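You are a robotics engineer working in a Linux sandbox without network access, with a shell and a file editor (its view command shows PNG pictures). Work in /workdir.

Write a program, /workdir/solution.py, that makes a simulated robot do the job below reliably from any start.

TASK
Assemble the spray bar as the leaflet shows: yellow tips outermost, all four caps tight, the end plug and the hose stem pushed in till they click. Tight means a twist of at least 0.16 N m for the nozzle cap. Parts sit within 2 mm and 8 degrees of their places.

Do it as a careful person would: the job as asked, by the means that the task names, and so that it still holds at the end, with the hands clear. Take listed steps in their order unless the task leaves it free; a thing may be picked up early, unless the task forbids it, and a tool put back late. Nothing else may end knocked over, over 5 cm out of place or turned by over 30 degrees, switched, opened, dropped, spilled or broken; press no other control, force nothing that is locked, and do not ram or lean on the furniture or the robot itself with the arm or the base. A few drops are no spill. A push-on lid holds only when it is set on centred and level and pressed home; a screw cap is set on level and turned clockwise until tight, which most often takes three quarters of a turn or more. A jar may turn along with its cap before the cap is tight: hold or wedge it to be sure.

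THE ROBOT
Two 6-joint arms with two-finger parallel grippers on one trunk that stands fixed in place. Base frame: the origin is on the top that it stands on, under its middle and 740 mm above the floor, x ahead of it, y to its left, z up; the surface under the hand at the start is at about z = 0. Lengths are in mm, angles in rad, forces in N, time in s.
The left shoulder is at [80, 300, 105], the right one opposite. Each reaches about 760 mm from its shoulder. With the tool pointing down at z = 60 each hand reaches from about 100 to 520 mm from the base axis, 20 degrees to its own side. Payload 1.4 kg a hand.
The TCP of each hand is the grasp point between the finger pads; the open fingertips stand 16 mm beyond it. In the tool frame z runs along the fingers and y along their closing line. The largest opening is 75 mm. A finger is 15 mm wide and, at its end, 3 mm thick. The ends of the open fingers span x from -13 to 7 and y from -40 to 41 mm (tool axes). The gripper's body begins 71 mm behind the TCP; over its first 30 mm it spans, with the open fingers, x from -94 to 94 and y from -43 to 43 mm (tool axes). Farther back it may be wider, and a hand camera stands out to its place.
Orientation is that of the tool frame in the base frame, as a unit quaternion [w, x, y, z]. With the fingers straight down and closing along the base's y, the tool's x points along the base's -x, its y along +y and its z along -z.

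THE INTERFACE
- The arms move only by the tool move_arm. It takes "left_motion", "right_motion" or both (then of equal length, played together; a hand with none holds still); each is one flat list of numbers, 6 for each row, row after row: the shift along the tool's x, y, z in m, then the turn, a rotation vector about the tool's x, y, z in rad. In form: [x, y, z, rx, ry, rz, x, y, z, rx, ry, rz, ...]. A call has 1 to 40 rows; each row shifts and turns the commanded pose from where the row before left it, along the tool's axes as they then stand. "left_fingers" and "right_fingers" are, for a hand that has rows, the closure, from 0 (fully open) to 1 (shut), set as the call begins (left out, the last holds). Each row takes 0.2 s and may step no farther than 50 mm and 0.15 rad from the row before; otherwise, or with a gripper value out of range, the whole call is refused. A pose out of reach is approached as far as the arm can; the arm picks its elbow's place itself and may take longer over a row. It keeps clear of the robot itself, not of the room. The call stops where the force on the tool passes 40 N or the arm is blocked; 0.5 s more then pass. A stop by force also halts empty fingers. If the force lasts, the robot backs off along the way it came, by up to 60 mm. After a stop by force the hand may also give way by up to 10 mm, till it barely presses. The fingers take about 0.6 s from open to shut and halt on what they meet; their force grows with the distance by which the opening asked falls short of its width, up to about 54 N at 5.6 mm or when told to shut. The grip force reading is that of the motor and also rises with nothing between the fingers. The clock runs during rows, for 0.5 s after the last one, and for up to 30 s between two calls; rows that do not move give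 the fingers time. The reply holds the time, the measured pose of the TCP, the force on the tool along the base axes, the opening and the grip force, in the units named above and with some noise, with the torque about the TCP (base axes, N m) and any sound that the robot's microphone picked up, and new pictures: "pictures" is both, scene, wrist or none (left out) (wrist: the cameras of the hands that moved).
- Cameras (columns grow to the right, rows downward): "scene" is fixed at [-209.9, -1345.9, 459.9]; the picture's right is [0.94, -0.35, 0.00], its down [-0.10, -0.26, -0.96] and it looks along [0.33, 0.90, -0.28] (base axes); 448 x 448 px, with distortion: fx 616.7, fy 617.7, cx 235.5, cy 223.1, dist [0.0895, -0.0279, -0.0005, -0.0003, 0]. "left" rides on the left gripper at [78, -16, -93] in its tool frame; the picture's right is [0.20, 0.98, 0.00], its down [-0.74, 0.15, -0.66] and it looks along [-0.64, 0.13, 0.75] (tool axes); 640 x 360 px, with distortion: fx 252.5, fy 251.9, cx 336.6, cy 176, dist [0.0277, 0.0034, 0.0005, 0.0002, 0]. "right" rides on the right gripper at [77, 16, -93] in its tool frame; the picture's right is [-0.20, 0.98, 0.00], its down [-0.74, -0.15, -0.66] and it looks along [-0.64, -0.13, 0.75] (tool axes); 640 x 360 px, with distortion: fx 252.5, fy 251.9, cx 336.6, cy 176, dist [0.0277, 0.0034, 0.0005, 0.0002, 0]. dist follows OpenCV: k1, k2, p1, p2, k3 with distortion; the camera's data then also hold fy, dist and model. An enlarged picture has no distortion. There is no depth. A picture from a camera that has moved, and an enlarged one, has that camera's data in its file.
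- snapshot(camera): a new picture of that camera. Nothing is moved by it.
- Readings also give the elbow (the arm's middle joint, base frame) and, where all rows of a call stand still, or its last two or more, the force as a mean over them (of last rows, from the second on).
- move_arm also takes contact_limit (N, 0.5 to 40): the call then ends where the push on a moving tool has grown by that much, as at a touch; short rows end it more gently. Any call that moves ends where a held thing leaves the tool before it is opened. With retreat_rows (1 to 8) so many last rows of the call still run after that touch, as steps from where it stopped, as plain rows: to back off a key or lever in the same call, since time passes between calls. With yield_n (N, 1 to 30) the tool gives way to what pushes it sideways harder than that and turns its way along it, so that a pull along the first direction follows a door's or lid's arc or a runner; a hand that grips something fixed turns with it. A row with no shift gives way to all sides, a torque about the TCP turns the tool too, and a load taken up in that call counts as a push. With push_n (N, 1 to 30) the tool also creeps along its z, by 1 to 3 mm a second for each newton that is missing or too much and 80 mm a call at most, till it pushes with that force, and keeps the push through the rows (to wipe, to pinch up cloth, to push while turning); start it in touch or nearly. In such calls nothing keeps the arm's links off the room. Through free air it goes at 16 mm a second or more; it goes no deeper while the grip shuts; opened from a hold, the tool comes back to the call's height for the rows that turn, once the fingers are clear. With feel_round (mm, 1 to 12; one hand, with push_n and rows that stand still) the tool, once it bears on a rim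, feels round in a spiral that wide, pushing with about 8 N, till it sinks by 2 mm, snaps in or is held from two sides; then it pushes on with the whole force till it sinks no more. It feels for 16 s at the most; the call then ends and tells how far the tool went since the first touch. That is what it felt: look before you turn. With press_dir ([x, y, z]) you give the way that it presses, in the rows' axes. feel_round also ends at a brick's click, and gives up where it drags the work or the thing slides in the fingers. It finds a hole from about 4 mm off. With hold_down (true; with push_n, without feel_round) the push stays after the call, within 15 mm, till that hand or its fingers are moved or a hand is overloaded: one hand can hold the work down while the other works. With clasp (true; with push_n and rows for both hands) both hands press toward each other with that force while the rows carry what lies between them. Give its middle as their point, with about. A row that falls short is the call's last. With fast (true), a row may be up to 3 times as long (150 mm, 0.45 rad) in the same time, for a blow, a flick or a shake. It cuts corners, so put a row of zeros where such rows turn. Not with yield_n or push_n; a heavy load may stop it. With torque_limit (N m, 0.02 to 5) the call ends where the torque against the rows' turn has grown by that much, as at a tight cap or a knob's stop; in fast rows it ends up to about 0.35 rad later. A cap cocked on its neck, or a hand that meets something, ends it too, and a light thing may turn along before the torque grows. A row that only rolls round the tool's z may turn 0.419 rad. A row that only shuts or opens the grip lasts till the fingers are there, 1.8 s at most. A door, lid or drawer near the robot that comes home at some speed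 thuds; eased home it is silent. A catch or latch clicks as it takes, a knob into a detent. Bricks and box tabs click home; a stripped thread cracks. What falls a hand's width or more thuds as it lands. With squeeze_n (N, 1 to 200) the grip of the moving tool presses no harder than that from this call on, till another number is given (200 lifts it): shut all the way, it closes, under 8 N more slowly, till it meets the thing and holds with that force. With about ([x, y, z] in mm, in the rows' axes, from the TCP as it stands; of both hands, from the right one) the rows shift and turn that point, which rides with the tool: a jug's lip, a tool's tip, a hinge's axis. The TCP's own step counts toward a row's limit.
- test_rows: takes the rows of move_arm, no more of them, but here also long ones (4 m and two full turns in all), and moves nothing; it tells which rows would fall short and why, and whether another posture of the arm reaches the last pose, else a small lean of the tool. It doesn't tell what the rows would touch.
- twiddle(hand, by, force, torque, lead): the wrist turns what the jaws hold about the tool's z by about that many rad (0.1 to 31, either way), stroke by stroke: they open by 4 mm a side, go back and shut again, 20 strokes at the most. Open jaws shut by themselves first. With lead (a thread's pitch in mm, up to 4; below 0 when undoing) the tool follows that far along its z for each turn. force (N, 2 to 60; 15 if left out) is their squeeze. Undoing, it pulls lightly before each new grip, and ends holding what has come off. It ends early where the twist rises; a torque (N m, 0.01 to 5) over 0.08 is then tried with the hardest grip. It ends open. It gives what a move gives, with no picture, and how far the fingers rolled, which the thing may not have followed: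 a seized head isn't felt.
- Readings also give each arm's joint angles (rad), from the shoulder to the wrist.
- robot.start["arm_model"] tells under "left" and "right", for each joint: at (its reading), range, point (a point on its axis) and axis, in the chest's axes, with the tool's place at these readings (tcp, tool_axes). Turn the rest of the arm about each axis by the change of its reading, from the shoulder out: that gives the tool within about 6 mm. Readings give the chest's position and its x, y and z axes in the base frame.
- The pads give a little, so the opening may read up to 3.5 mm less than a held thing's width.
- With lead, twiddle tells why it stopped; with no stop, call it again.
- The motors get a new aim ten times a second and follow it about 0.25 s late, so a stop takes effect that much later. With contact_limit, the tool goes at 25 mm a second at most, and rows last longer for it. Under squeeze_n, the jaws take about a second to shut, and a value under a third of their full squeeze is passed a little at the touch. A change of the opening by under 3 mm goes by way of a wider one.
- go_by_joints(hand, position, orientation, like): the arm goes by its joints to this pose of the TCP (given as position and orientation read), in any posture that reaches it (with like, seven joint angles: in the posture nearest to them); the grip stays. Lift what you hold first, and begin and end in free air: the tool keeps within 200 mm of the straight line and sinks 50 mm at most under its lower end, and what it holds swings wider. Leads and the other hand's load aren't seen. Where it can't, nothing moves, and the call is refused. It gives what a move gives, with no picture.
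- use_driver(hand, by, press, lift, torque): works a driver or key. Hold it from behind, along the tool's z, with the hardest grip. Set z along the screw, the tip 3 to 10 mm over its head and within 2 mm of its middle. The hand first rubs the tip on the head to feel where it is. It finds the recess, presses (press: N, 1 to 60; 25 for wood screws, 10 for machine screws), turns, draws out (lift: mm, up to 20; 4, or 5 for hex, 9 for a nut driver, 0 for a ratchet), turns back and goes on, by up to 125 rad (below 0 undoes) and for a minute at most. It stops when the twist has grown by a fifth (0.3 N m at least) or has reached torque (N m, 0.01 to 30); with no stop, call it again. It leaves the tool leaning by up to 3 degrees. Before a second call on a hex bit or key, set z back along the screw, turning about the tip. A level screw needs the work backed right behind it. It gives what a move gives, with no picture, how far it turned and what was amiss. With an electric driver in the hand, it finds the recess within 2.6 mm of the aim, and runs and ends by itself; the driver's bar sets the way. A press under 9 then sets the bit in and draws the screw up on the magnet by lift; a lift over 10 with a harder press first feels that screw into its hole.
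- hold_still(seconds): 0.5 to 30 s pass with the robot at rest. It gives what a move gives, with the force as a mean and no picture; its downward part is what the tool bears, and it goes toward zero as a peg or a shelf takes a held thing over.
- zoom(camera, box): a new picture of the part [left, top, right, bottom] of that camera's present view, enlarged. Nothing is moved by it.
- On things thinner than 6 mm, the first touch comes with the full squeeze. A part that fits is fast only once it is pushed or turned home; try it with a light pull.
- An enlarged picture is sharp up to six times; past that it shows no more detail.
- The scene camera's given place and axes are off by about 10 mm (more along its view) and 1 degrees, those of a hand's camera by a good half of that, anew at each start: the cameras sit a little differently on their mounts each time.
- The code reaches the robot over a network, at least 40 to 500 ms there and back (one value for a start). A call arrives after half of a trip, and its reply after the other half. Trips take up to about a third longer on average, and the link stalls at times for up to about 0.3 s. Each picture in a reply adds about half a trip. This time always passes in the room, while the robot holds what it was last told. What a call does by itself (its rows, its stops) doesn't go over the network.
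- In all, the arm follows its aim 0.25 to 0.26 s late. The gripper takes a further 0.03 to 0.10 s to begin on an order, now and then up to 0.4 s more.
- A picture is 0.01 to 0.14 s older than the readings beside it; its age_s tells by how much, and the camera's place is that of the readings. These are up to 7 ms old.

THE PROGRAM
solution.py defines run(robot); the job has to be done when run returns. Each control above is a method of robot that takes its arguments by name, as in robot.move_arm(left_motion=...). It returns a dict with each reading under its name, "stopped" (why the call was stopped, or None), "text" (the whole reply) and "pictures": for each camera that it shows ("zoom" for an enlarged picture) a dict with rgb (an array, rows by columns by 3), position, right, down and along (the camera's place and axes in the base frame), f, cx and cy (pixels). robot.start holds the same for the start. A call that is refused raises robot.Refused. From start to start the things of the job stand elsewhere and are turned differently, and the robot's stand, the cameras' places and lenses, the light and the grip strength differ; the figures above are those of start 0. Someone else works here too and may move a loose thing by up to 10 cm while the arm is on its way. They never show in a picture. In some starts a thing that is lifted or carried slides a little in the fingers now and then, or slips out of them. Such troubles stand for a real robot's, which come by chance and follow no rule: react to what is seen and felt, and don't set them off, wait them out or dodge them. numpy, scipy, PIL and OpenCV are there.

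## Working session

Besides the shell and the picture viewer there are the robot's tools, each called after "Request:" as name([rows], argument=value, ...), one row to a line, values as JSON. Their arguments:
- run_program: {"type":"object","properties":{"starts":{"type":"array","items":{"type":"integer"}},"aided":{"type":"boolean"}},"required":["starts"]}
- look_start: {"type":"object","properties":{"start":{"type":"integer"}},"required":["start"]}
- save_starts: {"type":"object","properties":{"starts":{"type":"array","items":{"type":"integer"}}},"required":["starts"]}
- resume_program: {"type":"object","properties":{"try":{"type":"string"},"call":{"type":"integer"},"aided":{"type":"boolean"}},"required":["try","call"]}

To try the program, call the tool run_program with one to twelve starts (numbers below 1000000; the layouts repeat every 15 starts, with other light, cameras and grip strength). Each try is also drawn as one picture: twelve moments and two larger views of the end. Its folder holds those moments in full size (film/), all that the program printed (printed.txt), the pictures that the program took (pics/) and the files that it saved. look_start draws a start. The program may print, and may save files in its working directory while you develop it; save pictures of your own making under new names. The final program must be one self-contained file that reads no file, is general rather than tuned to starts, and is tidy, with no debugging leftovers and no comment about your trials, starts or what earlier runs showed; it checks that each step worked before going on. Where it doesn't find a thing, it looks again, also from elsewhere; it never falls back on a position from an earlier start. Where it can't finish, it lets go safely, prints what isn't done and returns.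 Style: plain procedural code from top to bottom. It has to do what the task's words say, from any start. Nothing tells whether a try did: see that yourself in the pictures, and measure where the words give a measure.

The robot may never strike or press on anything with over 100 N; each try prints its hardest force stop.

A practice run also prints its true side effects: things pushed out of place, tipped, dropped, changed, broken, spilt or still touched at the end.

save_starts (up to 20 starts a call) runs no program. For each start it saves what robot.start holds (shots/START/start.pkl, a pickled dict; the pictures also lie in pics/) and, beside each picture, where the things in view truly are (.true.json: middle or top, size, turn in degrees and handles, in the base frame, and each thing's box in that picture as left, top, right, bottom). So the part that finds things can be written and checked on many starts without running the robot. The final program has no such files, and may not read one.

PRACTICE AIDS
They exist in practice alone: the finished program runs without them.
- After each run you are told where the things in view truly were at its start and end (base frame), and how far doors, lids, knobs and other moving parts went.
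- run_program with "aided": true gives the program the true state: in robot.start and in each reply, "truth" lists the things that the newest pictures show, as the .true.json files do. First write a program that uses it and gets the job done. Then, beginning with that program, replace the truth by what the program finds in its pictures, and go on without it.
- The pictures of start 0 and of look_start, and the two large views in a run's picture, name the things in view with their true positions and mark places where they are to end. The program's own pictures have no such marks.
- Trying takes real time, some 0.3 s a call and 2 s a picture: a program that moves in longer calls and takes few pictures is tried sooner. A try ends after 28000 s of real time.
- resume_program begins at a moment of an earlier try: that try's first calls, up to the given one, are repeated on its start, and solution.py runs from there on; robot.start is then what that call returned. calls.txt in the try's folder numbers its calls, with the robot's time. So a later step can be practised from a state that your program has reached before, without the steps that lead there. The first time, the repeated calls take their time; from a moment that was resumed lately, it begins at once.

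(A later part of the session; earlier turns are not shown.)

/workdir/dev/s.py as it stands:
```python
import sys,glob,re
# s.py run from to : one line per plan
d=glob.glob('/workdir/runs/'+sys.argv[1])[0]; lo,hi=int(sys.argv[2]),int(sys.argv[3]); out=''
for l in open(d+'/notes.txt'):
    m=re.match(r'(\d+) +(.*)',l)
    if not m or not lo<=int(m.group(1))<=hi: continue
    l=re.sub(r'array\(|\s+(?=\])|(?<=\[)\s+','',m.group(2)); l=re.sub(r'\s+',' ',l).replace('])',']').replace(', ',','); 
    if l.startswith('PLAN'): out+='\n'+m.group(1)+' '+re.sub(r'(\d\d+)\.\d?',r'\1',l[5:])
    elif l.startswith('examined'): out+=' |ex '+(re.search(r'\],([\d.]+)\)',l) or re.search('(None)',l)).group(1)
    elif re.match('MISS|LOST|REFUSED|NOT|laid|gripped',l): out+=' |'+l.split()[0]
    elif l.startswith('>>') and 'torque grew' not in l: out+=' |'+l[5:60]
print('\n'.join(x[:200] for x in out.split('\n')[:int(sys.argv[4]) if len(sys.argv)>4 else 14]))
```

```bash
cd /workdir; cat src/65_identify.py src/70_plan.py
```

```text
# ---------------------------------------------------------------- a part seen from close by

def pointing(axis):
    """Axes whose z lies along a level axis, with y level too."""
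    level = unit(np.cross(UP, axis))
    return np.c_[np.cross(level, unit(axis)), level, unit(axis)]


def silhouette(view, pieces):
    mask = np.zeros(view['rgb'].shape[:2], np.uint8)
    for piece in pieces:
        cv2.fillConvexPoly(mask, np.int32(np.round(hull_of(view, piece)[1])), 1)
    return mask > view['hidden']


def overlap(a, b):
    return (a & b).sum() / max((a | b).sum(), 1)


def patch_near(view, colour, place, reach):
    """The mask and middle of the patch of that colour which lies nearest to the line of sight to a place."""
    least, most = SPOT[colour][1:]
    blobs = [blob for blob in colour_blobs(view)
             if blob['colour'] == colour and 0.5 * least < blob_size(view, blob, place[2]) < 1.1 * most]
    blob = min(blobs, key=lambda b: norm(on_level(view, b['pixel'], place[2]) - place), default=None)
    if blob is None or norm(on_level(view, blob['pixel'], place[2]) - place) > reach:
        return None, None
    mask = cv2.fillPoly(np.zeros(view['rgb'].shape[:2], np.uint8), [np.int32(blob['contour'])], 1) > view['hidden']
    return (mask, np.argwhere(mask).mean(0)[::-1]) if mask.any() else (None, None)


def mesh_evidence(view, position, axes):
    """The share of a filter's grey body that shows detail, which the bare table doesn't."""
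    grey = cv2.GaussianBlur(view['rgb'].mean(2), (0, 0), 1.2)
    detail = np.hypot(*np.gradient(grey)) > 0.004
    body, ring = (silhouette(view, placed([piece], position, axes)) for piece in SHAPE['filter'])
    body &= ~ndimage.binary_dilation(ring, iterations=8)
    return detail[body].sum() / (body.sum() + 50)


def orifice_fits(view, colour, position, axes):
    """Whether the dark orifice of a tip shows if its end faces the camera, and only then."""
    end = position + LENGTH['tip'] * axes[:, 2]
    facing = unit(view['place'] - end) @ axes[:, 2]
    middle, ring = (sample(tint(view, colour), project(view, end + round_piece((radius, 0), sides=8) @ axes.T))
                    for radius in (0.5, 2.5))
    return abs(facing) < 0.4 or (facing > 0) == (middle.min() < 0.5 * np.median(ring))


def coloured_pose(view, colour, place, hiding):
    """The pose of the coloured part near that place, standing or lying, or None."""
    mask, pixel = patch_near(view, colour, place, 35.)
    if mask is None:
        return None
    kind, shape, guesses, fits = KIND[colour], layers_of(colour)[0][0], [], []
    for axes in [axes for tilt in RESTING_TILTS[kind] for axes in attitudes_at(tilt, 16)]:
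        middle = axes @ np.vstack(shape).mean(0)
        level = middle[2] - lowest_point(kind, axes)
        position = on_level(view, pixel, level) - middle
        for _ in range(3):
            drawn = cv2.moments(np.uint8(silhouette(view, placed(shape, position, axes))))
            if drawn['m00']:
                centre = np.array([drawn['m10'], drawn['m01']]) / drawn['m00']
                position = position + on_level(view, pixel, level) - on_level(view, centre, level)
        guesses.append((overlap(mask, silhouette(view, placed(shape, position, axes))), position, axes))
    for _, position, axes in sorted(guesses, key=lambda guess: -guess[0])[:7]:
        loose = (0.005, 0.005, 0.001) if abs(axes[2, 2]) > 0.9 else (0.3, 0.02, 0.03)
        fit = fit_shape(view, layers_of(colour), position, axes, 5., loose, 3., hiding)
        fit['score'] = (fit['match'] + 2 * overlap(mask, silhouette(view, placed(shape, fit['position'], fit['axes'])))
                        - 0.01 * abs(fit['position'][2] - position[2]))
        if kind == 'filter':
            fit['score'] += 0.5 * mesh_evidence(view, fit['position'], fit['axes'])
        if kind == 'tip':
            fit['score'] += 0.4 * orifice_fits(view, colour, fit['position'], fit['axes'])
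        fits.append(fit)
    return max(fits, key=lambda fit: fit['score'], default=None)


def with_wings(view, position, axes, hiding):
    """A cap's axes, turned about z till its wings lie where the picture shows them."""
    body, dark = placed(SHAPE['cap'][:1], position, axes), tint(view, 'black')
    step = 0.8 * view['f'][0] / norm(position - view['place'])

    def contrast(turned):
        points, normals = outline(view, SHAPE['cap'][1:], position, turned, body + hiding, 3.)
        pixels = project(view, points @ turned.T + position)
        return np.clip(sample(dark, pixels - step * normals) - sample(dark, pixels + step * normals) - 0.06, -0.1, 0.1).sum()

    return max((axes @ rot_z(angle) for angle in np.arange(-HALF, HALF, 0.045)), key=contrast)


def cap_spots(view, place, hiding):
    """The three spots near a place where the outlines of a cap best meet sharp edges."""
    step = 0.8 * view['f'][0] / norm(place - view['place'])
    covered = cv2.dilate(np.uint8(silhouette(view, hiding)) | view['hidden'], np.ones((int(5 * step),) * 2))
    spots, score = table_grid(place, (20, 20), 1., 0), 0.
    for shape in (SHAPE['cap'][:1], CAP_HOLE):
        points, normals = outline(dict(view, hidden=0 * covered), shape, place, np.eye(3))
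        pixels = project(view, spots[:, :, None] + points)
        inner, outer = (sample(tint(view, 'black'), pixels + side * step * normals) for side in (-1, 1))
        fall = np.abs(inner - outer) if shape is CAP_HOLE else inner - outer
        free = in_picture(view, pixels) & (sample(covered, pixels) == 0)
        score += (np.clip(fall - 0.02, -0.03, 0.08) * free).sum(2) / max(len(points), 1)
    peaks = score == ndimage.maximum_filter(score, 7)
    return spots[peaks][np.argsort(-score[peaks])[:3]]


def cap_pose(view, place, hiding):
    """The pose of the cap near that place."""
    body = [(shape[:1], *rest) for shape, *rest in layers_of('black')]
    fits = [fit_shape(view, body, spot, np.eye(3), 4., 0.005, 2.5, hiding) for spot in cap_spots(view, place * [1, 1, 0], hiding)]
    fit = max(fits, key=lambda fit: fit['match'] * fit['seen'])
    axes = with_wings(view, fit['position'], fit['axes'], hiding)
    return fit_shape(view, layers_of('black'), fit['position'], axes, 2., (0.005, 0.005, 0.03), 1.5, hiding)


def own_fingers(job, view):
    hand = view['hand']
    return placed(finger_shape(job['reply'][hand + '_width']), *true_hand(hand, job['errors'][hand], view['q']))


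def examine(job, hand, part):
    """Find how the part lies; tell whether it was there."""
    place = middle_of(part)
    view = view_past(job, hand, place + (LENGTH[part['kind']] / 2 + 6) * np.vstack([np.eye(3), -np.eye(3)]), 16., place, part)
    fingers = own_fingers(job, view)
    fit = cap_pose(view, place, fingers) if part['kind'] == 'cap' else coloured_pose(view, part['colour'], place, fingers)
    show(view, 'examine', fit and [(layers_of(part['colour']), fit)])  # DEV
    note(' examined', fit and (fit['position'], fit['axes'][:, 2], round(fit['match'], 2)), truth_near(job, place))  # DEV
    if fit is None or fit['match'] < (0.62 if part['kind'] == 'cap' else 0.55):
        return False
    part.update(position=fit['position'], axes=fit['axes'], known=True)
    return True


def refit(job, hand, part, shift_sd=3.):
    """Measure again a part whose pose is nearly known; tell whether it was there."""
    layers = layers_of(part['colour'])
    if part['place'] is not None:
        shape, colour, _, high = layers[0]
        layers = [(shape, colour, {'tip': 5, 'plug': 13, 'stem': 13}.get(part['kind'], 0), high)]
    view = view_past(job, hand, np.vstack(placed(SHAPE[part['kind']], part['position'], part['axes'])), 6., middle_of(part), part)
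    loose = (0.004, 0.004, 0.15 if part['kind'] == 'cap' else 0.02)
    for reach in (3.5, 7.):
        fit = fit_shape(view, layers, part['position'], part['axes'], shift_sd, loose, reach, own_fingers(job, view))
        if fit['match'] > 0.55:
            part.update(position=fit['position'], axes=fit['axes'])
            break
    show(view, 'refit', [(layers, fit)])  # DEV
    return fit['match'] > 0.55


# ---------------------------------------------------------------- planning a grip
# A grip is the pose of the tool in the part's frame: a spin about the part's axis and a lean about the closing line.
# A goal is the pose that a part is to take, the way out of it, and how far along that way the part enters.

# Where along the part the fingers hold it, its width there, and how far toward its leading end they may reach.
HOLD = {'filter': (26., 17.5, 23.), 'tip': (15., 12., 11.), 'flange': (7.4, 17.5, -9.), 'cap': (13., 30., 6.),
        'plug': (24., 23., 16.), 'stem': (24., 23., 16.)}
FINGER_END = np.array([(5.4, 0, 16), (-6.3, 0, 16)])
SPINS = np.arange(24) * np.pi / 12
USUAL_LEAN = 0.15


def hold_of(part, lean):
    """Fingers that lean so far as to catch a tip's flange hold it there; such a grip only serves to move it."""
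    return 'flange' if part['kind'] == 'tip' and not -0.75 < lean < 1.6 else part['kind']


def tool_on(part, spin, lean, floor=1.5):
    """The pose of the tool that holds the part where it now is, the fingertips at least floor mm over the table."""
    along, width, limit = HOLD[hold_of(part, lean)]
    axes = tool_axes(spin, lean)
    position = along * UP - axes @ [0., 0., 11.]
    position += UP * max(0., limit - (FINGER_END @ axes.T + position)[:, 2].min())
    position, axes = part['position'] + part['axes'] @ position, part['axes'] @ axes
    corners = np.vstack([FINGER_END + [0, side * (width / 2 + 6), 0] for side in (-1, 1)])
    return position + UP * max(0., ground_under(part) + floor - (corners @ axes.T + position)[:, 2].min()), axes


def in_hand_for(part, spin, lean):
    return relative(tool_on(part, spin, lean), (part['position'], part['axes'] @ rot_z(spin)))


def wing_angle(part, spin):
    """How far a grip is turned from the one that has a cap's wings midway between the fingers."""
    return abs(wrap(spin, np.pi)) if part['kind'] == 'cap' and part['known'] else 0.


def opening_for(part, spin, lean):
    return max(HOLD[hold_of(part, lean)][1], 42 * np.sin(wing_angle(part, spin) + 0.1)) + 12.


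def grip_cost(part, spin, lean):
    """What speaks against a grip in itself: a cap's wings in the way, or a hold with the very fingertips."""
    position, axes = in_hand_for(part, spin, lean)
    depth = 16 - (position + HOLD[hold_of(part, lean)][0] * axes[:, 2])[2]
    wings = np.interp(wing_angle(part, spin), (0, 0.55, 0.8, 1.3, HALF), (0, 0.55, 6, 6, 4))
    return wings + 0.6 * max(0., 4 - depth) ** 2 * (not is_upright(part))


def clears_body(job, hand, path):
    """Whether the robot's body and its other arm leave this arm room along these joint angles."""
    rows = rows_along(hand, path[:-1:len(path) // 35 + 1] + path[-1:])
    return 'would meet' not in job['robot'].test_rows(**{hand + '_motion': rows.ravel().tolist()})['text']


def is_allowed(job, hand, position, axes):
    """Whether the hand may take a pose; close to the robot's body only the robot can tell."""
    if position[0] > 125 and norm((position - arm_foot(hand))[:2]) > 190:
        return True
    park(job, OTHER[hand])
    q = joints_for(job, hand, position, axes)
    if clears_body(job, hand, way_to(job, hand, q, 0.)):
        return True
    job['refused'][hand].append(q)
    return False


def column_cost(job, solids, hand, poses, balls, least):
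    """What speaks against taking the tool through these poses; infinite if it is out of reach or too tight."""
    if (balls[:, :3] @ poses[0][1][2] + poses[0][0][2] - 1.36 * balls[:, 3]).min() < -3:
        return np.inf
    path, gap, above_table = [], np.inf, [column[1:] for column in solids]
    for position, axes in poses:
        path.append(joints_for(job, hand, position, axes, 0.035))
        if path[-1] is None:
            return np.inf
    if any(np.abs(path[0] - q).max() < 0.08 for q in job['refused'][hand]):
        return np.inf
    for q in path:
        gap = min(gap, arm_clearance(job, above_table, hand, q, balls))
        if gap < least:
            return np.inf
    room_left = min(np.minimum(q - JOINT_LOW, JOINT_HIGH - q).min() for q in path)
    return 4 * np.exp(-gap / 3) + np.exp(-gap / 12) + np.exp(-room_left / 0.06) + 2 * np.exp(-path[0][2] / 0.4)


def misses_near(job, point):
    return [axes for place, axes in job['misses'] if norm((place - point)[:2]) < 25]


def sight_cost(job, solids, hand, pose, point):
    """What speaks against looking at a point from this pose: things in the way, and failures from there before."""
    camera = pose[0] + pose[1] @ CAMERA_PLACE[hand]
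    line = point + np.outer(np.arange(14, 110, 6), unit(camera - point))
    failures = sum(np.exp(-norm(turn_vector(axes.T @ pose[1])) / 0.5) for axes in misses_near(job, point))
    gap = distances(solids, line).min()
    return 2 * max(0., 1 - gap / 7) + 1.5 * max(0., -gap) + 3 * failures


def best_pick(job, solids, hand, part, lean, least):
    """The cost and spin of the best grip with that lean."""
    options = []
    for spin in SPINS:
        axes = part['axes'] @ tool_axes(spin, lean)
        if axes[2, 2] > -0.6 or abs(axes[2, 1]) > 0.52:
            continue
        position = tool_on(part, spin, lean)[0] - min(0., ground_under(part)) * UP
        column = [(position + rise * UP, axes) for rise in (0, 12, 25, 45)]
        cost = column_cost(job, solids, hand, column, hand_balls(hand, opening_for(part, spin, lean)), least)
        if cost < np.inf:
            cost += 3 * abs(axes[2, 1]) + grip_cost(part, spin, lean)
            cost += sight_cost(job, solids, hand, (position + 15 * UP, axes), middle_of(part) + 4 * UP)
            options.append((cost, spin, column[0]))
    return next((option[:2] for option in sorted(options) if is_allowed(job, hand, *option[2])), (np.inf, 0.))


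def setting_poses(goal, in_hand, spin):
    """The tool's poses from just short of the part's seat back to where it waits before going in."""
    return [holding_at(in_hand, goal['position'] + back * goal['out'], goal['axes'] @ rot_z(spin))
            for back in (2, goal['entry'] + 5, goal['entry'] + 18)]


def best_setting(job, solids, hand, kind, goal, in_hand, least):
    """The cost and spin of the best way to set a held part at its goal.

    It is hard to line up a part that the camera sees end-on, or whose goal shows only between narrow fingers."""
    balls, best = hand_balls(hand, HOLD[kind][1] + 8), (np.inf, 0.)
    for spin in SPINS:
        poses = setting_poses(goal, in_hand, spin)
        roll = abs(poses[0][1][2, 1])
        if poses[0][1][2, 2] > -0.25 or roll > 0.52 or 2 * roll > best[0]:
            continue
        cost = 2 * roll + column_cost(job, solids, hand, poses, balls, least)
        if cost < best[0]:
            cost += sight_cost(job, solids, hand, poses[1], goal['position'] + (goal['entry'] + 4) * goal['out'])
            cost += 10 * np.exp(-(angle_between(CAMERA_PLACE[hand] - in_hand[0], in_hand[1][:, 2]) / 0.33) ** 2)
            cost += 7 * (goal['place'] is not None and HOLD[kind][1] < 20 and in_hand[1][0, 2] > 0.55)
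            best = min(best, (cost, spin))
    return best


def leans_for(part):
    """The leans worth trying, each with its cost, the cheapest first."""
    if is_upright(part):
        return [(3 * abs(lean - USUAL_LEAN), lean) for lean in (USUAL_LEAN, 0.3, 0., 0.45, -0.2, 0.6)]
    tilt = angle_between(part['axes'][:, 2], UP)
    return sorted((2 * abs(lean - USUAL_LEAN), wrap(lean + side * tilt)) for side in (-1, 1)
                  for lean in (USUAL_LEAN, 0.35, 0.55, 0.7, 0.8, -0.1, -0.3, -0.45, -0.58))


def plan_move(job, part, goals, least):
    """The cheapest way for one hand to take the part to one of the goals."""
    solids, best = room(job, part), dict(cost=np.inf)
    for lean_cost, lean in leans_for(part):
        for hand in SIDE:
            if lean_cost + 1 >= best['cost'] or hold_of(part, lean) == 'flange':
                continue
            cost, spin = best_pick(job, solids, hand, part, lean, least)
            for goal in goals:
                total = lean_cost + cost + norm(goal['position'] - part['position']) / 200
                if total + 0.5 < best['cost']:
                    total += best_setting(job, solids, hand, part['kind'], goal, in_hand_for(part, spin, lean), least)[0]
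                    best = min(best, dict(cost=total, hand=hand, spin=spin, lean=lean, goal=goal), key=lambda p: p['cost'])
    return best


def table_goals(job, part, tilt, near):
    """Poses at this tilt on free parts of the table, those nearest to a point first."""
    spots = np.array([(x, y, 12.) for x in range(130, 460, 40) for y in range(-420, 421, 40)])
    gaps = distances([column[1:] for column in room(job, part)], spots).min(0)
    chosen = []
    for spot in sorted(spots[gaps > 42], key=lambda spot: norm(spot - near)):
        if all(norm(spot - other) > 60 for other in chosen):
            chosen.append(spot)
            for axes in attitudes_at(tilt, 12):
                position = (spot - axes[:, 2] * LENGTH[part['kind']] / 2) * [1, 1, 0] - lowest_point(part['kind'], axes) * UP
                yield dict(place=None, position=position, axes=axes, out=UP, entry=10.)


def plan_relay(job, part, goals, least):
    """The cheapest way to lay the part where a second grip takes it to a goal, or else nearer to both arms."""
    solids, kind = room(job, part), part['kind']
    rests = min(RESTING_TILTS[kind], key=lambda tilt: abs(np.cos(tilt) - part['axes'][2, 2]))
    tilt = min(rests, 2.)
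    model = dict(part, position=-lowest_point(kind, rot_y(tilt)) * UP, axes=rot_y(tilt), known=False)
    firsts, seconds = [], []
    for hand in SIDE:
        picks = [(best_pick(job, solids, hand, part, lean, least), cost, lean) for cost, lean in leans_for(part)]
        picks = sorted((cost + pick[0], hand, pick[1], lean) for pick, cost, lean in picks if pick[0] < np.inf)
        firsts += picks if rests > tilt else picks[:2]
        grips = [(cost, lean, in_hand_for(dict(model, axes=np.eye(3)), 0., lean))
                 for cost, lean in leans_for(model) if hold_of(part, lean) != 'flange']
        seconds += sorted((cost + min(best_setting(job, solids, hand, kind, goal, in_hand, least)[0] for goal in goals), hand, lean)
                          for cost, lean, in_hand in grips)[:4]
    middle, best, found = np.array([200., 0., 0.]), dict(cost=np.inf), 0
    for goal in table_goals(job, part, tilt, (middle + goals[0]['position'] + part['position']) / 3):
        there = dict(model, position=goal['position'], axes=goal['axes'])
        onward = min([cost + best_pick(job, solids, hand, there, lean, least)[0] for cost, hand, lean in seconds if cost < np.inf]
                     + [30 + norm(goal['position'] - middle) / 30])
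        for cost, hand, spin, lean in firsts:
            if cost + onward < best['cost']:
                cost += onward + best_setting(job, solids, hand, kind, goal, in_hand_for(part, spin, lean), least)[0]
                best = min(best, dict(cost=cost, hand=hand, spin=spin, lean=lean, goal=goal), key=lambda p: p['cost'])
        found += best['cost'] < 30
        if found > (60 if tilt else 5):
            break
    return best


def plan_for(job, part, goals):
    """The plan for a part: straight to a goal where that is easy, else by way of the table; None if there is none."""
    best = dict(cost=np.inf)
    for least in (2., 0., -2.):
        best = min(best, plan_move(job, part, goals, least), key=lambda plan: plan['cost'])
        if best['cost'] > 11 and part['known']:
            best = min(best, plan_relay(job, part, goals, least), key=lambda plan: plan['cost'])
        if best['cost'] < 11:
            break
    return best if best['cost'] < np.inf else None


def viewpoint(job, part):
    """The hand and pose from which the part is best seen."""
    solids, options = room(job), []
    for hand, spin, lean, back in itertools.product(SIDE, SPINS, (USUAL_LEAN, 0.5, 0.85), (0., 50.)):
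        axes = tool_axes(spin, lean)
        pose = middle_of(part) + axes @ [back, 0., -58. - back], axes
        cost = back / 25 + 2 * lean + column_cost(job, solids, hand, [pose], hand_balls(hand, 50.), 6.)
        if cost < np.inf:
            options.append((cost + sight_cost(job, solids, hand, pose, middle_of(part) + 4 * UP), hand, pose))
    options.sort(key=lambda option: option[0])
    return next(((hand, pose) for _, hand, pose in options if is_allowed(job, hand, *pose)), None)
```

```bash
cd /workdir; cat src/75_handle.py src/90_main.py
```

```text
# ---------------------------------------------------------------- moving one hand

def fingers_to(hand, opening):
    return {hand + '_fingers': float(np.clip(1 - opening / 75, 0, 1))}


def set_fingers(job, hand, opening, **options):
    move(job, **{hand + '_motion': [0.] * 18}, **fingers_to(hand, opening), **options)


def line_to(job, hand, position, axes, step):
    """Joint angles along the straight line from the hand's pose to this one, as far as it is in reach."""
    start, start_axes = hand_pose(job, hand)
    swing = turn_vector(axes @ start_axes.T)
    shares = np.linspace(0, 1, int(max(norm(position - start) / step, norm(swing) / 0.1)) + 2)[1:]
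    path = [joints_for(job, hand, start + share * (position - start), turn(share * swing) @ start_axes, -0.15)
            for share in shares]
    return [joints_now(job, hand), *itertools.takewhile(lambda q: q is not None, path)]


def shift_by(job, hand, shift, step=6.):
    position, axes = hand_pose(job, hand)
    return play(job, {hand: line_to(job, hand, position + shift, axes, step)})


def run_up(job, hand, position, axes, way):
    """Joint angles that end at the pose with every joint moving as it will along way: no slack is left to take up."""
    goal, behind = (joints_for(job, hand, position - back * way, axes, -0.1) for back in (0, 8))
    if goal is None or behind is None:
        return None
    travel = np.where(goal - behind < -0.001, -1, 1) * np.maximum(np.abs(goal - behind), 0.013)
    return [goal - share * travel for share in (1, 1, 0.6, 0.3, 0.1, 0)]


def approach(job, hand, position, axes, way):
    """Go to a pose close by."""
    tail = run_up(job, hand, position, axes, way)
    if tail:
        play(job, {hand: sweep(hand, joints_now(job, hand), tail[0]) + tail[1:]})


def park(job, hand):
    if np.abs(joints_now(job, hand) - sided(hand, PARKED)).max() > 0.1:
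        play(job, {hand: way_to(job, hand, sided(hand, PARKED), job['reply'][hand + '_width'])})


def travel(job, hand, position, axes, way, opening=None, onward=0.):
    """Go to a pose from anywhere, provided that the hand can then go onward along way; tell whether it went."""
    park(job, OTHER[hand])
    tail, last = run_up(job, hand, position, axes, way), joints_for(job, hand, position + onward * way, axes, -0.1)
    if tail is None or last is None:
        return False
    for _ in range(2):
        path = way_to(job, hand, tail[0], max(job['reply'][hand + '_width'], opening or 0)) + tail[1:]
        if clears_body(job, hand, path + [last]):
            play(job, {hand: path}, **(fingers_to(hand, opening) if opening else {}))
            return True
        park(job, hand)
    note('REFUSED', position, last)  # DEV
    job['refused'][hand].append(last)
    return False


# ---------------------------------------------------------------- taking and letting go

RISE = 25.    # how far the hand rises from a part that it has let go


def is_holding(job, hand):
    part = job['held'][hand]
    return part is not None and HOLD[part['kind']][1] - 7 < job['reply'][hand + '_width'] < HOLD[part['kind']][1] + 14


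def note_miss(job, hand, point):
    job['misses'].append((point, hand_pose(job, hand)[1]))
    note('MISS')  # DEV


def close_on(job, hand, part, squeeze):
    """Grip the part and note how it sits in the hand; tell whether the fingers met it."""
    set_fingers(job, hand, 0, squeeze_n=squeeze)
    position, axes = relative(hand_pose(job, hand), (part['position'], part['axes']))
    if part['kind'] in ('filter', 'tip'):
        axes = axes @ rot_z(np.arctan2(-axes[1, 0], axes[1, 1]))
    part['in hand'] = position - [0, position[1] + HOLD[part['kind']][0] * axes[1, 2], 0], axes
    job['held'][hand] = part
    note('  gripped', job['reply'][hand + '_width'], job['reply'][hand + '_finger_force'], part['in hand'][0] + HOLD[part['kind']][0] * axes[:, 2])  # DEV
    return is_holding(job, hand)


def let_go(job, hand, rise=RISE):
    part = job['held'][hand]
    set_fingers(job, hand, max(job['reply'][hand + '_width'], HOLD[part['kind']][1]) + 12)
    job['held'][hand] = None
    shift_by(job, hand, rise * UP)


def take(job, part, plan):
    """From above the part: line up, go down, grip and lift. Tells whether the part is in the hand."""
    hand, grip = plan['hand'], (plan['spin'], plan['lean'], -0.5)
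    position, axes = tool_on(part, *grip)
    top = np.vstack(placed(SHAPE[part['kind']], part['position'], part['axes']))[:, 2].max()
    rise = max(6., top + 4 - (FINGER_END @ axes.T + position)[:, 2].min()) * UP
    for tries_left in range(4, -1, -1):
        position, axes = tool_on(part, *grip)
        approach(job, hand, position + rise, axes, -UP)
        if not refit(job, hand, part):
            return False
        miss = tool_on(part, *grip)[0] - hand_pose(job, hand)[0]
        note('  pick miss', miss + rise)  # DEV
        if norm(miss[:2]) < (1.3 if tries_left > 1 else 2.5):
            break
    else:
        return False
    for _ in range(2):
        shift_by(job, hand, miss * UP, 3.)
        if not refit(job, hand, part):
            shift_by(job, hand, rise + 15 * UP)
            return False
        miss = tool_on(part, *grip)[0] - hand_pose(job, hand)[0]
        note('  at grip', miss)  # DEV
        if miss[2] > -1.5:
            break
    if close_on(job, hand, part, 30):
        shift_by(job, hand, 45 * UP)
    if not is_holding(job, hand):
        let_go(job, hand)
    return is_holding(job, hand)


def measure_held(job, view, part):
    """Measure how the part sits between the fingers, where it may have slid; tell whether it was made out."""
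    hand, layers = view['hand'], layers_of(part['colour'])
    errors, fingers = job['errors'][hand], finger_shape(job['reply'][hand + '_width'])
    own = dict(view, place=CAMERA_PLACE[hand] + errors[MOUNT], axes=turn(errors[MOUNT_TURN]) @ camera_axes(hand))
    (position, axes), along, reach = part['in hand'], HOLD[part['kind']][0], 3.5
    if part['kind'] == 'filter' and -0.45 < unit(own['place'] - position - along * axes[:, 2]) @ axes[:, 2] < 0.25:
        # From the side, its ring alone shows too little.
        layers, fingers, reach = [([FILTER_BODY], 'any', 0, 20)] + layers, [], 2.
    fit = fit_shape(own, layers, position, axes, (1.5, 1., 1.5), (0.015, 0.02, 0.1), reach, fingers)
    if fit['match'] < 0.7:
        best = 1.15 * fit['match'] * fit['seen']
        for x, z, tilt in itertools.product((0, -6, 6), (0, -6, 6), (0, -0.3, 0.3)):
            turned = rot_y(tilt) @ axes
            slid = position + along * (axes[:, 2] - turned[:, 2]) + [x, 0, z]
            trial = fit_shape(own, layers, slid, turned, (4., 1., 4.), (0.03, 0.15, 0.2), 5., fingers)
            middle = trial['position'] + along * trial['axes'][:, 2]
            merit = trial['match'] * trial['seen'] * np.exp(-norm(middle - position - along * axes[:, 2]) / 40)
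            if merit > best and -16 < middle[0] < 11 and -8 < middle[2] < 22:
                fit, best = trial, merit
    show(own, 'held', [(layers, fit)], fingers)  # DEV
    note('  held', fit['position'] - position, np.degrees(turn_vector(axes.T @ fit['axes'])), round(fit['match'], 2), round(fit['seen']))  # DEV
    if fit['match'] > 0.5:
        part['in hand'] = fit['position'], fit['axes']
    return fit['match'] > 0.5


def held_pose(job, hand, q=None):
    position, axes = true_hand(hand, job['errors'][hand], joints_now(job, hand) if q is None else q)
    offset, attitude = job['held'][hand]['in hand']
    return position + axes @ offset, axes @ attitude


def carry(job, hand, goal):
    """Take the held part to where it waits before going in; tell whether it got there."""
    part = job['held'][hand]
    for least in (1., 1., 1., -2., -2.):
        cost, spin = best_setting(job, room(job, part), hand, part['kind'], goal, part['in hand'], least)
        waiting = setting_poses(goal, part['in hand'], spin)[2]
        if cost < np.inf and travel(job, hand, *waiting, -goal['out'], onward=goal['entry'] + 16):
            return is_holding(job, hand)
    return False


def lay_down(job, hand, goal):
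    """Lower the held part onto the table under it and let go."""
    part = job['held'][hand]
    measure_held(job, close_up(job, hand, np.vstack(placed(SHAPE[part['kind']], *held_pose(job, hand))), 8.), part)
    position, axes = hand_pose(job, hand)
    own, own_axes = held_pose(job, hand)
    swing = turn(np.cross(own_axes[:, 2], goal['axes'][:, 2]))
    approach(job, hand, goal['position'] + 8 * UP + swing @ (position - own), swing @ axes, -UP)
    own, own_axes = held_pose(job, hand)
    shift_by(job, hand, -(own[2] + lowest_point(part['kind'], own_axes) + 2) * UP, 2.5)
    part['position'], part['axes'] = held_pose(job, hand)
    let_go(job, hand, 40.)
    note('laid down', part['position'], part['axes'][:, 2])  # DEV


def put_aside(job, hand):
    """Lay the held part on the nearest free spot that the hand can reach, in whichever way it can rest."""
    part, here = job['held'][hand], hand_pose(job, hand)[0]
    for tilt in RESTING_TILTS[part['kind']]:
        for goal in table_goals(job, part, tilt, here):
            if best_setting(job, room(job, part), hand, part['kind'], goal, part['in hand'], 4.)[0] < 6:
                if carry(job, hand, goal):
                    lay_down(job, hand, goal)
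                return


# ---------------------------------------------------------------- the job
# The leaflet's steps in their order: the colour of the parts and the places that take them.

STEPS = (('green', (0, 1, 2, 3)), ('yellow', (0, 3)), ('red', (1, 2)), ('black', (0, 1, 2, 3)),
         ('orange', ('orange',)), ('blue', ('blue',)))


def open_places(job, colour, places):
    filled = [part['place'] for part in job['parts'] if part['colour'] == colour]
    return [place for place in places if place not in filled]


def loose_parts(job, colour):
    return [part for part in job['parts'] if part['colour'] == colour and part['place'] is None]


def lose_track(job):
    """Empty the hands and take them away, so that the loose parts are searched for anew."""
    note('LOST', job['reply']['stopped'])  # DEV
    for hand in SIDE:
        if job['held'][hand]:
            let_go(job, hand)
        park(job, hand)
    job['lost'] = True


def look_closer(job, part):
    """Go and see how a part lies."""
    found = viewpoint(job, part)
    if found is None:
        job['misses'].append((middle_of(part), np.eye(3)))
        return lose_track(job)
    hand, pose = found
    if travel(job, hand, *pose, -UP, 50.) and not examine(job, hand, part):
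        note_miss(job, hand, middle_of(part))
        lose_track(job)


def fetch(job, part, plan):
    """Pick the part up as planned, if it still lies as was thought; tell whether it is in the hand."""
    hand, thought = plan['hand'], dict(part)
    position, axes = tool_on(part, plan['spin'], plan['lean'])
    if not travel(job, hand, position + 40 * UP, axes, -UP, opening_for(part, plan['spin'], plan['lean']), 42.):
        return False
    if not examine(job, hand, part):
        note_miss(job, hand, middle_of(part))
        lose_track(job)
        return False
    if part['kind'] == 'cap' and part['axes'][:, 0] @ thought['axes'][:, 0] < 0:
        part['axes'] = part['axes'] @ rot_z(np.pi)
    change = norm(turn_vector(thought['axes'].T @ part['axes']))
    if change > 0.2 or norm(middle_of(part) - middle_of(thought)) > 6 or (part['kind'] == 'cap' and not thought['known']):
        return False
    if not take(job, part, plan):
        note_miss(job, hand, middle_of(part))
        return False
    return True


def set_aside(job, hand, goal):
    """Get rid of a part that didn't get to its goal."""
    if is_holding(job, hand):
        note_miss(job, hand, goal['position'])
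        shift_by(job, hand, 15 * goal['out'])
        put_aside(job, hand)
    if job['held'][hand]:
        lose_track(job)


def deliver(job, hand, part, goal):
    """Take the held part to its goal and see that it is well in place there."""
    for _ in range(3):
        if not carry(job, hand, goal) or (goal['place'] is not None and not insert(job, hand, goal)):
            break
        if goal['place'] is None:
            return lay_down(job, hand, goal)
        axes = held_pose(job, hand)[1]
        part.update(position=goal['position'], axes=turn(np.cross(axes[:, 2], goal['out'])) @ axes, place=goal['place'])
        if part['kind'] == 'cap':
            part['faulty'] = not screw_down(job, hand, part, goal)
            return
        let_go(job, hand)
        seen = seen_at_seat(job, hand, part, goal)
        near = (part['position'] - goal['position']) @ goal['out'] < 3.5 and norm(part['position'] - goal['position']) < 7
        if near and (job['clicked'] if goal['place'] in PORT_PLACES else seen):
            return
        note('NOT SEATED')  # DEV
        part['place'] = None
        if not seen or not take_back(job, hand, part, goal):
            return lose_track(job)
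    set_aside(job, hand, goal)


def fill(job, colour, places):
    """Fit a part of that colour at each of the places; tell whether all are filled."""
    for _ in range(5 * len(places) + 15):
        free = open_places(job, colour, places)
        if not free:
            break
        if job['lost'] or not loose_parts(job, colour):
            search(job)
        loose = loose_parts(job, colour)
        if not loose:
            break
        part = max(loose, key=lambda p: abs(p['position'][1] - job['bar'][0][1]) - 200 * len(misses_near(job, middle_of(p))) + 900 * p['known'])
        t = time.process_time()  # DEV
        plan = (part['known'] or is_upright(part)) and plan_for(job, part, [goal_for(job, KIND[colour], place) for place in free])
        note('PLAN', colour, part['position'], part['axes'][:, 2], plan and (round(plan['cost'], 1), plan['hand'], round(plan['spin'], 2), round(plan['lean'], 2), plan['goal']['place'], plan['goal']['position']), round(time.process_time() - t, 1))  # DEV
        if not plan:
            if part['known']:
                job['misses'].append((middle_of(part), np.eye(3)))
            look_closer(job, part)
        elif fetch(job, part, plan):
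            deliver(job, plan['hand'], part, plan['goal'])
    return not open_places(job, colour, places) and not any(part.get('faulty') for part in job['parts'])


def new_job(robot):
    start = robot.start
    return dict(robot=robot, reply=start, rounds=0, lens={}, marks=[], parts=[], misses=[], bar=None, lost=False, clicked=False,
                held={hand: None for hand in SIDE}, refused={hand: [] for hand in SIDE},
                mount={hand: relative(read_pose(start, hand), given_pose(start['pictures'][hand])) for hand in SIDE},
                errors={hand: np.zeros(len(ERROR_SD)) for hand in SIDE},
                prior={hand: (np.zeros(len(ERROR_SD)), ERROR_SD.copy()) for hand in SIDE})


def assemble(job):
    if not map_station(job):
        return
    for colour, places in STEPS:
        if not fill(job, colour, places):
            break
    for hand in SIDE:
        park(job, hand)


def report(job):
    undone = [f'{colour} {KIND[colour]} at {place}' for colour, places in STEPS for place in open_places(job, colour, places)]
    undone += [f"{part['kind']} at {part['place']} is not sure to be home" for part in job['parts'] if part.get('faulty')]
    print('Not done: ' + '; '.join(undone) if undone else 'The spray bar is assembled.')


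def run(robot):
    job = new_job(robot)
    try:
        assemble(job)
    except robot.Refused as refusal:
        print('The robot refused a move:', refusal)
        for hand in SIDE:
            set_aside(job, hand, dict(position=hand_pose(job, hand)[0], out=UP))
    report(job)
```

```bash
cd /workdir; cat src/80_fitting.py; cat dev/logger.py dev/build.sh dev/full.py
```

```text
# ---------------------------------------------------------------- fitting a part to the bar

PORT_DEPTH = 12.1     # how deep a plug or stem sits once it has clicked
CAP_TWIST = 0.4       # N m; well above the 0.16 that counts as tight
WIDE = 58.            # an opening that clears the wings of a cap


def goal_for(job, kind, place):
    """The seat of a part; mouth is how far above the seat the socket or port ends, match how well it was seen so far."""
    origin, axes = job['bar']
    mouth, entry = {'filter': (22., 22.), 'tip': (-2., 6.), 'cap': (2.5, 25.5)}.get(kind, (PORT_DEPTH, PORT_DEPTH))
    if place in PORT_PLACES:
        out = axes @ [0, np.sign(PORT_PLACES[place][1]), 0]
        position, attitude = origin + axes @ PORT_PLACES[place] - mouth * out, pointing(out)
    else:
        out, position, attitude = UP, origin + axes @ SOCKET_PLACES[place] - mouth * UP, np.eye(3)
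    return dict(kind=kind, place=place, position=position, mapped=position, axes=attitude, out=out, mouth=mouth,
                entry=entry, match=0.)


def seat_layers(goal, facing):
    """The outlines that mark a seat, in its own frame; facing is the cosine of the angle that it is seen from.

    From the side, a port's ring is partly behind its own pipe and a socket's thread looks slimmer."""
    mouth = goal['mouth']
    if goal['place'] in PORT_PLACES:
        pipe = [([(PORT_PIPE if facing < -0.04 else PORT_NOSE) + mouth * UP], 'brass', 1, 0)]
        return [([PORT + mouth * UP], goal['place'], 0, mouth + 1)] + (pipe if facing < 0.6 else [])
    crest, shaded = (11.78, -1.) if facing > 0.35 else (11.6, 0.5)
    thread = round_piece((10.9, 0), (11.42, -0.5), (crest, -1.8), (crest, -9.5))
    layers = [([thread + mouth * UP, SOCKET_NECK + mouth * UP], 'brass', mouth - 15, mouth + 1)]
    if goal['kind'] != 'filter':
        layers.append(([FILTER_RING + (mouth - 22) * UP], 'green', mouth + shaded, mouth + 9))
    if goal['kind'] == 'cap':
        colour = 'yellow' if goal['place'] in (0, 3) else 'red'
        layers.append(([piece + (mouth + 2) * UP for piece in SHAPE['tip'][1:]], colour, mouth + 7, mouth + 24))
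    return layers


def look_at_both(job, hand, goal):
    """One picture of the held part and its goal: the view, the part's pose and what hides the goal; or None."""
    part = job['held'][hand]
    target = placed([shape[0] for shape, *_ in seat_layers(goal, 1.)], goal['position'], goal['axes'])
    view = view_past(job, hand, np.vstack(placed(SHAPE[part['kind']], *held_pose(job, hand)) + target), 6.,
                     goal['position'] + goal['entry'] * goal['out'], part)
    if not measure_held(job, view, part):
        return None
    pose = held_pose(job, hand, view['q'])
    return view, pose, placed(SHAPE[part['kind']], *pose) + own_fingers(job, view)


def fit_seat(view, goal, position, shift_sd, reach, hiding):
    layers = seat_layers(goal, unit(view['place'] - position - goal['mouth'] * goal['out']) @ goal['out'])
    fit = fit_shape(view, layers, position, goal['axes'], shift_sd, 0.001, reach, hiding)
    fit['layers'] = layers  # DEV
    return fit


def is_clear(fit):
    return fit['match'] > 0.6 and fit['seen'] > 12


def update_seat(view, goal, hiding):
    """Measure where the seat is; until it has been seen well, it is also sought round about."""
    fits = [fit_seat(view, goal, goal['position'], 2., 4., hiding)]
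    if goal['match'] < 0.8:
        for offset in itertools.product((-8, -4, 0, 4, 8), repeat=2):
            fits.append(fit_seat(view, goal, goal['position'] + view['axes'][:, :2] @ offset, 2., 3., hiding))
    fit = max(fits, key=lambda fit: fit['match'] * fit['seen'] * (norm(fit['position'] - goal['mapped']) < 14))
    show(view, 'goal', [(fit['layers'], fit)], hiding)  # DEV
    note('  goal', fit['position'], round(fit['match'], 2), round(fit['seen']), len(fits))  # DEV
    if is_clear(fit) and norm(fit['position'] - goal['mapped']) < 14:
        goal.update(position=fit['position'], match=max(fit['match'], goal['match']))


def line_up(job, hand, goal, aim):
    """Bring the held part onto the goal's axis, or aim mm off it toward the camera, just before it enters.

    Returns how far it then is from its seat, or None if that fails."""
    out, wait = goal['out'], goal['entry'] + 5
    for tries_left in range(5, -1, -1):
        seen = is_holding(job, hand) and look_at_both(job, hand, goal)
        if not seen:
            return None
        view, pose, hiding = seen
        update_seat(view, goal, hiding)
        if not goal['match'] and tries_left < 5:
            return None
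        target = goal['position'] + aim * unit(np.cross(out, np.cross(view['place'] - goal['position'], out)))
        distance = (pose[0] - target) @ out
        aside, askew = pose[0] - target - distance * out, np.cross(pose[1][:, 2], out)
        note('  aside', aside, 'gap', round(distance - goal['entry'], 1), 'askew', round(np.degrees(norm(askew)), 1))  # DEV
        slack = 1. if tries_left > 2 else 1.8
        if goal['match'] and norm(aside) < 0.8 * slack and norm(askew) < 0.03 * slack and distance < wait + 4 * slack:
            return distance
        position, axes = hand_pose(job, hand)
        ahead = target + (wait if goal['match'] else wait + 6) * out
        approach(job, hand, ahead + turn(askew) @ (position - pose[0]), turn(askew) @ axes, -out)
    return None


def set_in(job, hand, goal, distance):
    """Lower the lined-up part into its socket; if it doesn't get there, lift it again. Tells whether it is down."""
    seat, left = hand_pose(job, hand)[0][2] - distance, distance
    for _ in range(4):
        shift_by(job, hand, -(left + 2) * UP, 2.5)
        before, left = left, hand_pose(job, hand)[0][2] - seat
        note('  set in', round(left, 1), job['reply'][hand + '_force'])  # DEV
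        if not 1.2 < left < min(goal['entry'] - 2, before - 0.7) or job['reply']['stopped']:
            break
    if left > 3 and is_holding(job, hand):
        shift_by(job, hand, (distance + 2) * UP, 4.)
    return left <= 3 and is_holding(job, hand)


def press(job, hand, way, force, rows):
    """Bring the hand's push along a way to that force."""
    along = (way @ hand_pose(job, hand)[1]).tolist()
    move(job, **{hand + '_motion': [0.] * 6 * rows}, push_n=force, press_dir=along)
    note('  press', force, hand_pose(job, hand)[0], job['reply'][hand + '_force'])  # DEV


def port_gap(job, hand, goal):
    """How far the held plug or stem still stands out from its seat, by its place against the port's ring."""
    seen = look_at_both(job, hand, goal)
    if not seen:
        return np.inf
    view, pose, hiding = seen
    fit = fit_seat(view, goal, pose[0] - goal['out'], 0.3 + 3 * np.abs(goal['out']), 3., hiding)
    show(view, 'goal', [(fit['layers'], fit)], hiding)  # DEV
    note('  port gap', pose[0] - fit['position'], round(fit['match'], 2))  # DEV
    return (pose[0] - fit['position']) @ goal['out'] if is_clear(fit) else np.inf


def click_in(job, hand, goal, distance):
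    """Push the lined-up plug or stem in till it clicks; if it doesn't, draw it out again. Tells whether it clicked."""
    out, start, job['clicked'] = goal['out'], hand_pose(job, hand)[0], False
    shift_by(job, hand, -(distance - 1) * out, 2.5)
    for force in (7, 10, 14, 19, 25):
        if job['clicked'] or not is_holding(job, hand):
            break
        press(job, hand, -out, force, 8)
        if not job['clicked'] and force > 10:
            gap = port_gap(job, hand, goal)
            job['clicked'] = gap < 0.6
            if gap > 7:
                break
    if not is_holding(job, hand):
        return False
    was_home = job['clicked']
    press(job, hand, -out, 1, 14)
    if was_home and not job['clicked']:
        press(job, hand, -out, 8, 10)
        press(job, hand, -out, 2.5, 10)
    for _ in range(3):
        short = (start - hand_pose(job, hand)[0]) @ out
        if not job['clicked'] and short > 1:
            shift_by(job, hand, (short + 4) * out, 3.)
    return job['clicked'] and is_holding(job, hand)


def insert(job, hand, goal):
    """Bring the held part into its seat, with new tries a little to either side; tell whether it is in."""
    for aim in (0., 1.3, -1.3):
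        distance = line_up(job, hand, goal, aim)
        if distance is None:
            return False
        if (click_in if goal['place'] in PORT_PLACES else set_in)(job, hand, goal, distance):
            return True
    return False


def seen_at_seat(job, hand, part, goal):
    """Measure where the part stays once it is let go, if need be from elsewhere; tell whether it was seen."""
    found = refit(job, hand, part, 0.5 + 2.5 * np.abs(goal['out']))
    if not found:
        note_miss(job, hand, middle_of(part))
        start, elsewhere = hand_pose(job, hand), viewpoint(job, part)
        if elsewhere and travel(job, elsewhere[0], *elsewhere[1], -UP, 50.):
            found = refit(job, elsewhere[0], part)
            travel(job, hand, *start, -UP, HOLD[part['kind']][1] + 12)
    note('  seated', found, part['position'] - goal['position'], truth_near(job, middle_of(part)))  # DEV
    return found


def take_back(job, hand, part, goal):
    """Grip the part that was just let go and draw it out of its seat again; tell whether it is in the hand."""
    position, axes = holding_at(part['in hand'], part['position'], part['axes'])
    approach(job, hand, position + RISE * UP, axes, -UP)
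    shift_by(job, hand, position - hand_pose(job, hand)[0], 3.)
    if close_on(job, hand, part, 30):
        shift_by(job, hand, (goal['entry'] + 10) * goal['out'], 3.)
    return is_holding(job, hand)


# ---------------------------------------------------------------- screwing a cap down

def outward(hand, point):
    """The heading from an arm's foot to a point: the middle of the range that the hand can turn through there."""
    return np.arctan2(*(point - arm_foot(hand))[1::-1])


def heading_of(hand, point, axes):
    """The heading of a tool, counted from outward."""
    return wrap(np.arctan2(-axes[0, 1], axes[1, 1]) - outward(hand, point))


def turn_round(job, hand, cap, pose, heading, opening, **options):
    """Turn the hand, which is to have this pose, about the cap's axis to a heading or as far as there is room."""
    centre, solids, balls = cap['position'], room(job, cap), hand_balls(hand, opening)
    angle = heading - heading_of(hand, centre, pose[1])
    path = [joints_now(job, hand)]
    for a in np.linspace(0, angle, int(abs(angle) / 0.12) + 2)[1:]:
        q = joints_for(job, hand, centre + rot_z(a) @ (pose[0] - centre), rot_z(a) @ pose[1], 0.05)
        if q is None or arm_clearance(job, solids, hand, q, balls) < -2:
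            break
        path += sweep(hand, path[-1], q)[1:]
    return play(job, {hand: path}, **options) if len(path) > 1 else job['reply']


def stroke(job, hand, cap):
    """Turn the held cap clockwise as far as the wrist goes, and open; returns the turn and whether the cap resisted."""
    position, axes = hand_pose(job, hand)
    first, resisted = heading_of(hand, cap['position'], axes), False
    if first > 0.1 - HALF:
        reply = turn_round(job, hand, cap, (position - UP, axes), -HALF, HOLD['cap'][1], torque_limit=CAP_TWIST)
        resisted = 'torque' in (reply['stopped'] or '')
    turned = first - heading_of(hand, cap['position'], hand_pose(job, hand)[1])
    cap['axes'] = rot_z(-turned) @ cap['axes']
    note('  stroke', round(np.degrees(turned)), resisted, job['reply'][hand + '_moment'], job['reply'][hand + '_force'], job['reply'][hand + '_width'], job['reply']['stopped'])  # DEV
    set_fingers(job, hand, WIDE)
    job['held'][hand] = None
    return turned, resisted


def round_cap(cap, hand, heading):
    """The pose of the tool round a cap on its socket."""
    return tool_on(dict(cap, axes=np.eye(3)), outward(hand, cap['position']) + heading, USUAL_LEAN)


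def swing_to(job, hand, cap, heading):
    """Turn the open hand round the cap to a heading."""
    now = heading_of(hand, cap['position'], hand_pose(job, hand)[1])
    turn_round(job, hand, cap, round_cap(cap, hand, now), heading, WIDE)


def grip_again(job, hand, cap):
    """Swing back and grip the cap between its wings; tell whether it is held."""
    wings = np.arctan2(cap['axes'][1, 0], cap['axes'][0, 0]) - outward(hand, cap['position'])
    heading = wrap(wings - 0.3, np.pi) + 0.3
    swing_to(job, hand, cap, heading)
    for tries_left in range(2, -1, -1):
        found = refit(job, hand, cap)
        wings = np.arctan2(cap['axes'][1, 0], cap['axes'][0, 0]) - outward(hand, cap['position'])
        position, axes = round_cap(cap, hand, heading + wrap(wings - heading, np.pi) / 2)
        miss = position - hand_pose(job, hand)[0]
        note('  regrip', found, cap['position'], miss, round(np.degrees(wrap(wings - heading, np.pi))))  # DEV
        if not tries_left or norm(miss) < 2.5:
            break
        play(job, {hand: line_to(job, hand, position, axes, 3.)})
    return close_on(job, hand, cap, 200)


def leave_cap(job, hand, cap):
    swing_to(job, hand, cap, 0.)
    shift_by(job, hand, 38 * UP)


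def screw_down(job, hand, cap, goal):
    """Turn the cap that was just set on, stroke by stroke, until it is down and resists; tell whether it does."""
    nearer = 'left' if goal['position'][1] > 0 else 'right'
    total, resisted = stroke(job, hand, cap)
    if hand != nearer or abs(hand_pose(job, hand)[1][2, 2]) < 0.93:
        shift_by(job, hand, 38 * UP)
        hand = nearer
        position, axes = round_cap(cap, hand, 0.)
        travel(job, hand, position + 32 * UP, axes, -UP, WIDE)
        refit(job, hand, cap)
        play(job, {hand: line_to(job, hand, *round_cap(cap, hand, 0.), 4.)})
    tight = False
    for _ in range(9):
        if not grip_again(job, hand, cap):
            set_fingers(job, hand, WIDE)
            job['held'][hand] = None
            continue
        turned, resisted = stroke(job, hand, cap)
        total += turned
        tight = resisted and total > 3.3 * np.pi
        if tight:
            break
    leave_cap(job, hand, cap)
    found = refit(job, hand, cap)
    note('  cap done', tight, round(np.degrees(total)), found, cap['position'] - goal['position'], truth_near(job, middle_of(cap)))  # DEV
    return tight

import pickle, traceback, time
np.set_printoptions(precision=1, suppress=True, linewidth=250, legacy='1.25')
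class Log:
    def __init__(s,robot): s.r=robot; s.log=[('start',{},robot.start)]; s.start=robot.start; s.Refused=robot.Refused; s.truth=robot.start.get('truth',[])
    def __getattr__(s,n):
        f=getattr(s.r,n)
        def g(**k):
            r=f(**k); keep=dict(r)
            if 'pictures' in r: keep['pictures']={c:dict(p,rgb=cv2.imencode('.jpg',p['rgb'],[cv2.IMWRITE_JPEG_QUALITY,97,cv2.IMWRITE_JPEG_SAMPLING_FACTOR,cv2.IMWRITE_JPEG_SAMPLING_FACTOR_444])[1]) for c,p in r['pictures'].items()}
            if r.get('truth'): s.truth=r['truth']
            s.log.append((n,k,keep))
            ex=[l for l in r['text'].split('\n') if n=='move_arm' and not l.startswith(('left_','right_','left joints','right joints','chest','time_s'))]
            if ex: note('   >>',[l[:130] for l in ex])
            return r
        return g
def slim(job): return {k:v for k,v in job.items() if k not in ('robot','reply','views')}
def truth_near(job,p):
    T=[t for t in job['robot'].truth if norm(np.array(t['centre'])-p)<35]
    return [(t['name'][-6:],[round(c) for c in t['centre']],t['tilt']) for t in T]
def main(job): assemble(job); report(job)
def run(robot):
    robot=Log(robot); JOB[0]=dict(robot=robot); job=new_job(robot); JOB[0]=job
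    try: main(job)
    except Exception: print(traceback.format_exc()[-1200:])
    finally:
        pickle.dump(robot.log,open('log.pkl','wb')); pickle.dump(slim(job),open('job.pkl','wb')); pickle.dump(FITS,open('fits.pkl','wb'))
SHOWN=[0]; JOB=[None]; FITS=[]
def note(*a): open('notes.txt','a').write('%d '%(len(JOB[0]['robot'].log)-1)+' '.join(str(x) for x in a)+'\n')
def show(view,name,fits,hiding=()):
    im=np.ascontiguousarray(np.clip(view['rgb']**0.8*255,0,255).astype(np.uint8)); t=''
    if 'hidden' in view: cv2.drawContours(im,cv2.findContours(view['hidden'],cv2.RETR_LIST,cv2.CHAIN_APPROX_SIMPLE)[0],-1,(0,255,255),1)
    for layers,fit in fits or []:
        t+=' %.2f'%fit['match']
        for k,(sh,col,lo,hi) in enumerate(layers):
            p,_=outline(view,sh,fit['position'],fit['axes'],list(hiding)+[q for l in layers[k+1:] for q in placed(l[0],fit['position'],fit['axes'])]); p=p[(p[:,2]>=lo)&(p[:,2]<=hi)]
            for u in project(view,p@fit['axes'].T+fit['position']): cv2.circle(im,tuple(np.round(u*8).astype(int).tolist()),12,(255,0,255),-1,cv2.LINE_AA,3)
    n=len(JOB[0]['robot'].log)-1
    FITS.append(dict(i=n,name=name,colours=[l[1] for l in fits[0][0]] if fits else None,fit=fits[0][1] if fits else None,hiding=[np.float32(h) for h in hiding],place=view['place'],axes=view['axes'],
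                     hidden=cv2.imencode('.png',view['hidden'])[1] if 'hidden' in view else None))
    cv2.putText(im,'%d %s%s'%(n,name,t),(5,25),0,0.9,(255,0,255),2); SHOWN[0]+=1
    cv2.imwrite('dbg_%03d_%03d_%s.jpg'%(SHOWN[0],n,name),im[...,::-1],[cv2.IMWRITE_JPEG_QUALITY,80])
#!/bin/bash
# usage: build.sh [experiment.py]
cd /workdir; cat src/*.py > solution.py
if [ -n "$1" ]; then cat dev/logger.py "$1" >> solution.py; fi
python -c "compile(open('/workdir/solution.py').read(),'s','exec')" && wc -l solution.py
```

```bash
cd /workdir; python dev/s.py 024_start38 150 200 60; echo; python dev/s.py 024_start68 168 190 30; ls runs/024_start38 | grep -E "_1[5-7][0-9]_" | head -30
```

```text
 |gripped |MISS |laid
182 green [130 -144 5.4] [-0. 0. 1.] (3.5,'right',3.93,0.15,1,[338,-248,54]) 5.7 |ex 1.0

 |gripped
dbg_045_151_refit.jpg
dbg_046_153_refit.jpg
dbg_047_155_refit.jpg
dbg_048_157_refit.jpg
dbg_049_162_held.jpg
dbg_050_162_goal.jpg
dbg_051_163_held.jpg
dbg_052_163_goal.jpg
dbg_053_164_held.jpg
dbg_054_164_goal.jpg
dbg_055_165_held.jpg
dbg_056_165_goal.jpg
dbg_057_166_held.jpg
dbg_058_166_goal.jpg
dbg_059_167_held.jpg
dbg_060_167_goal.jpg
dbg_061_171_held.jpg
```

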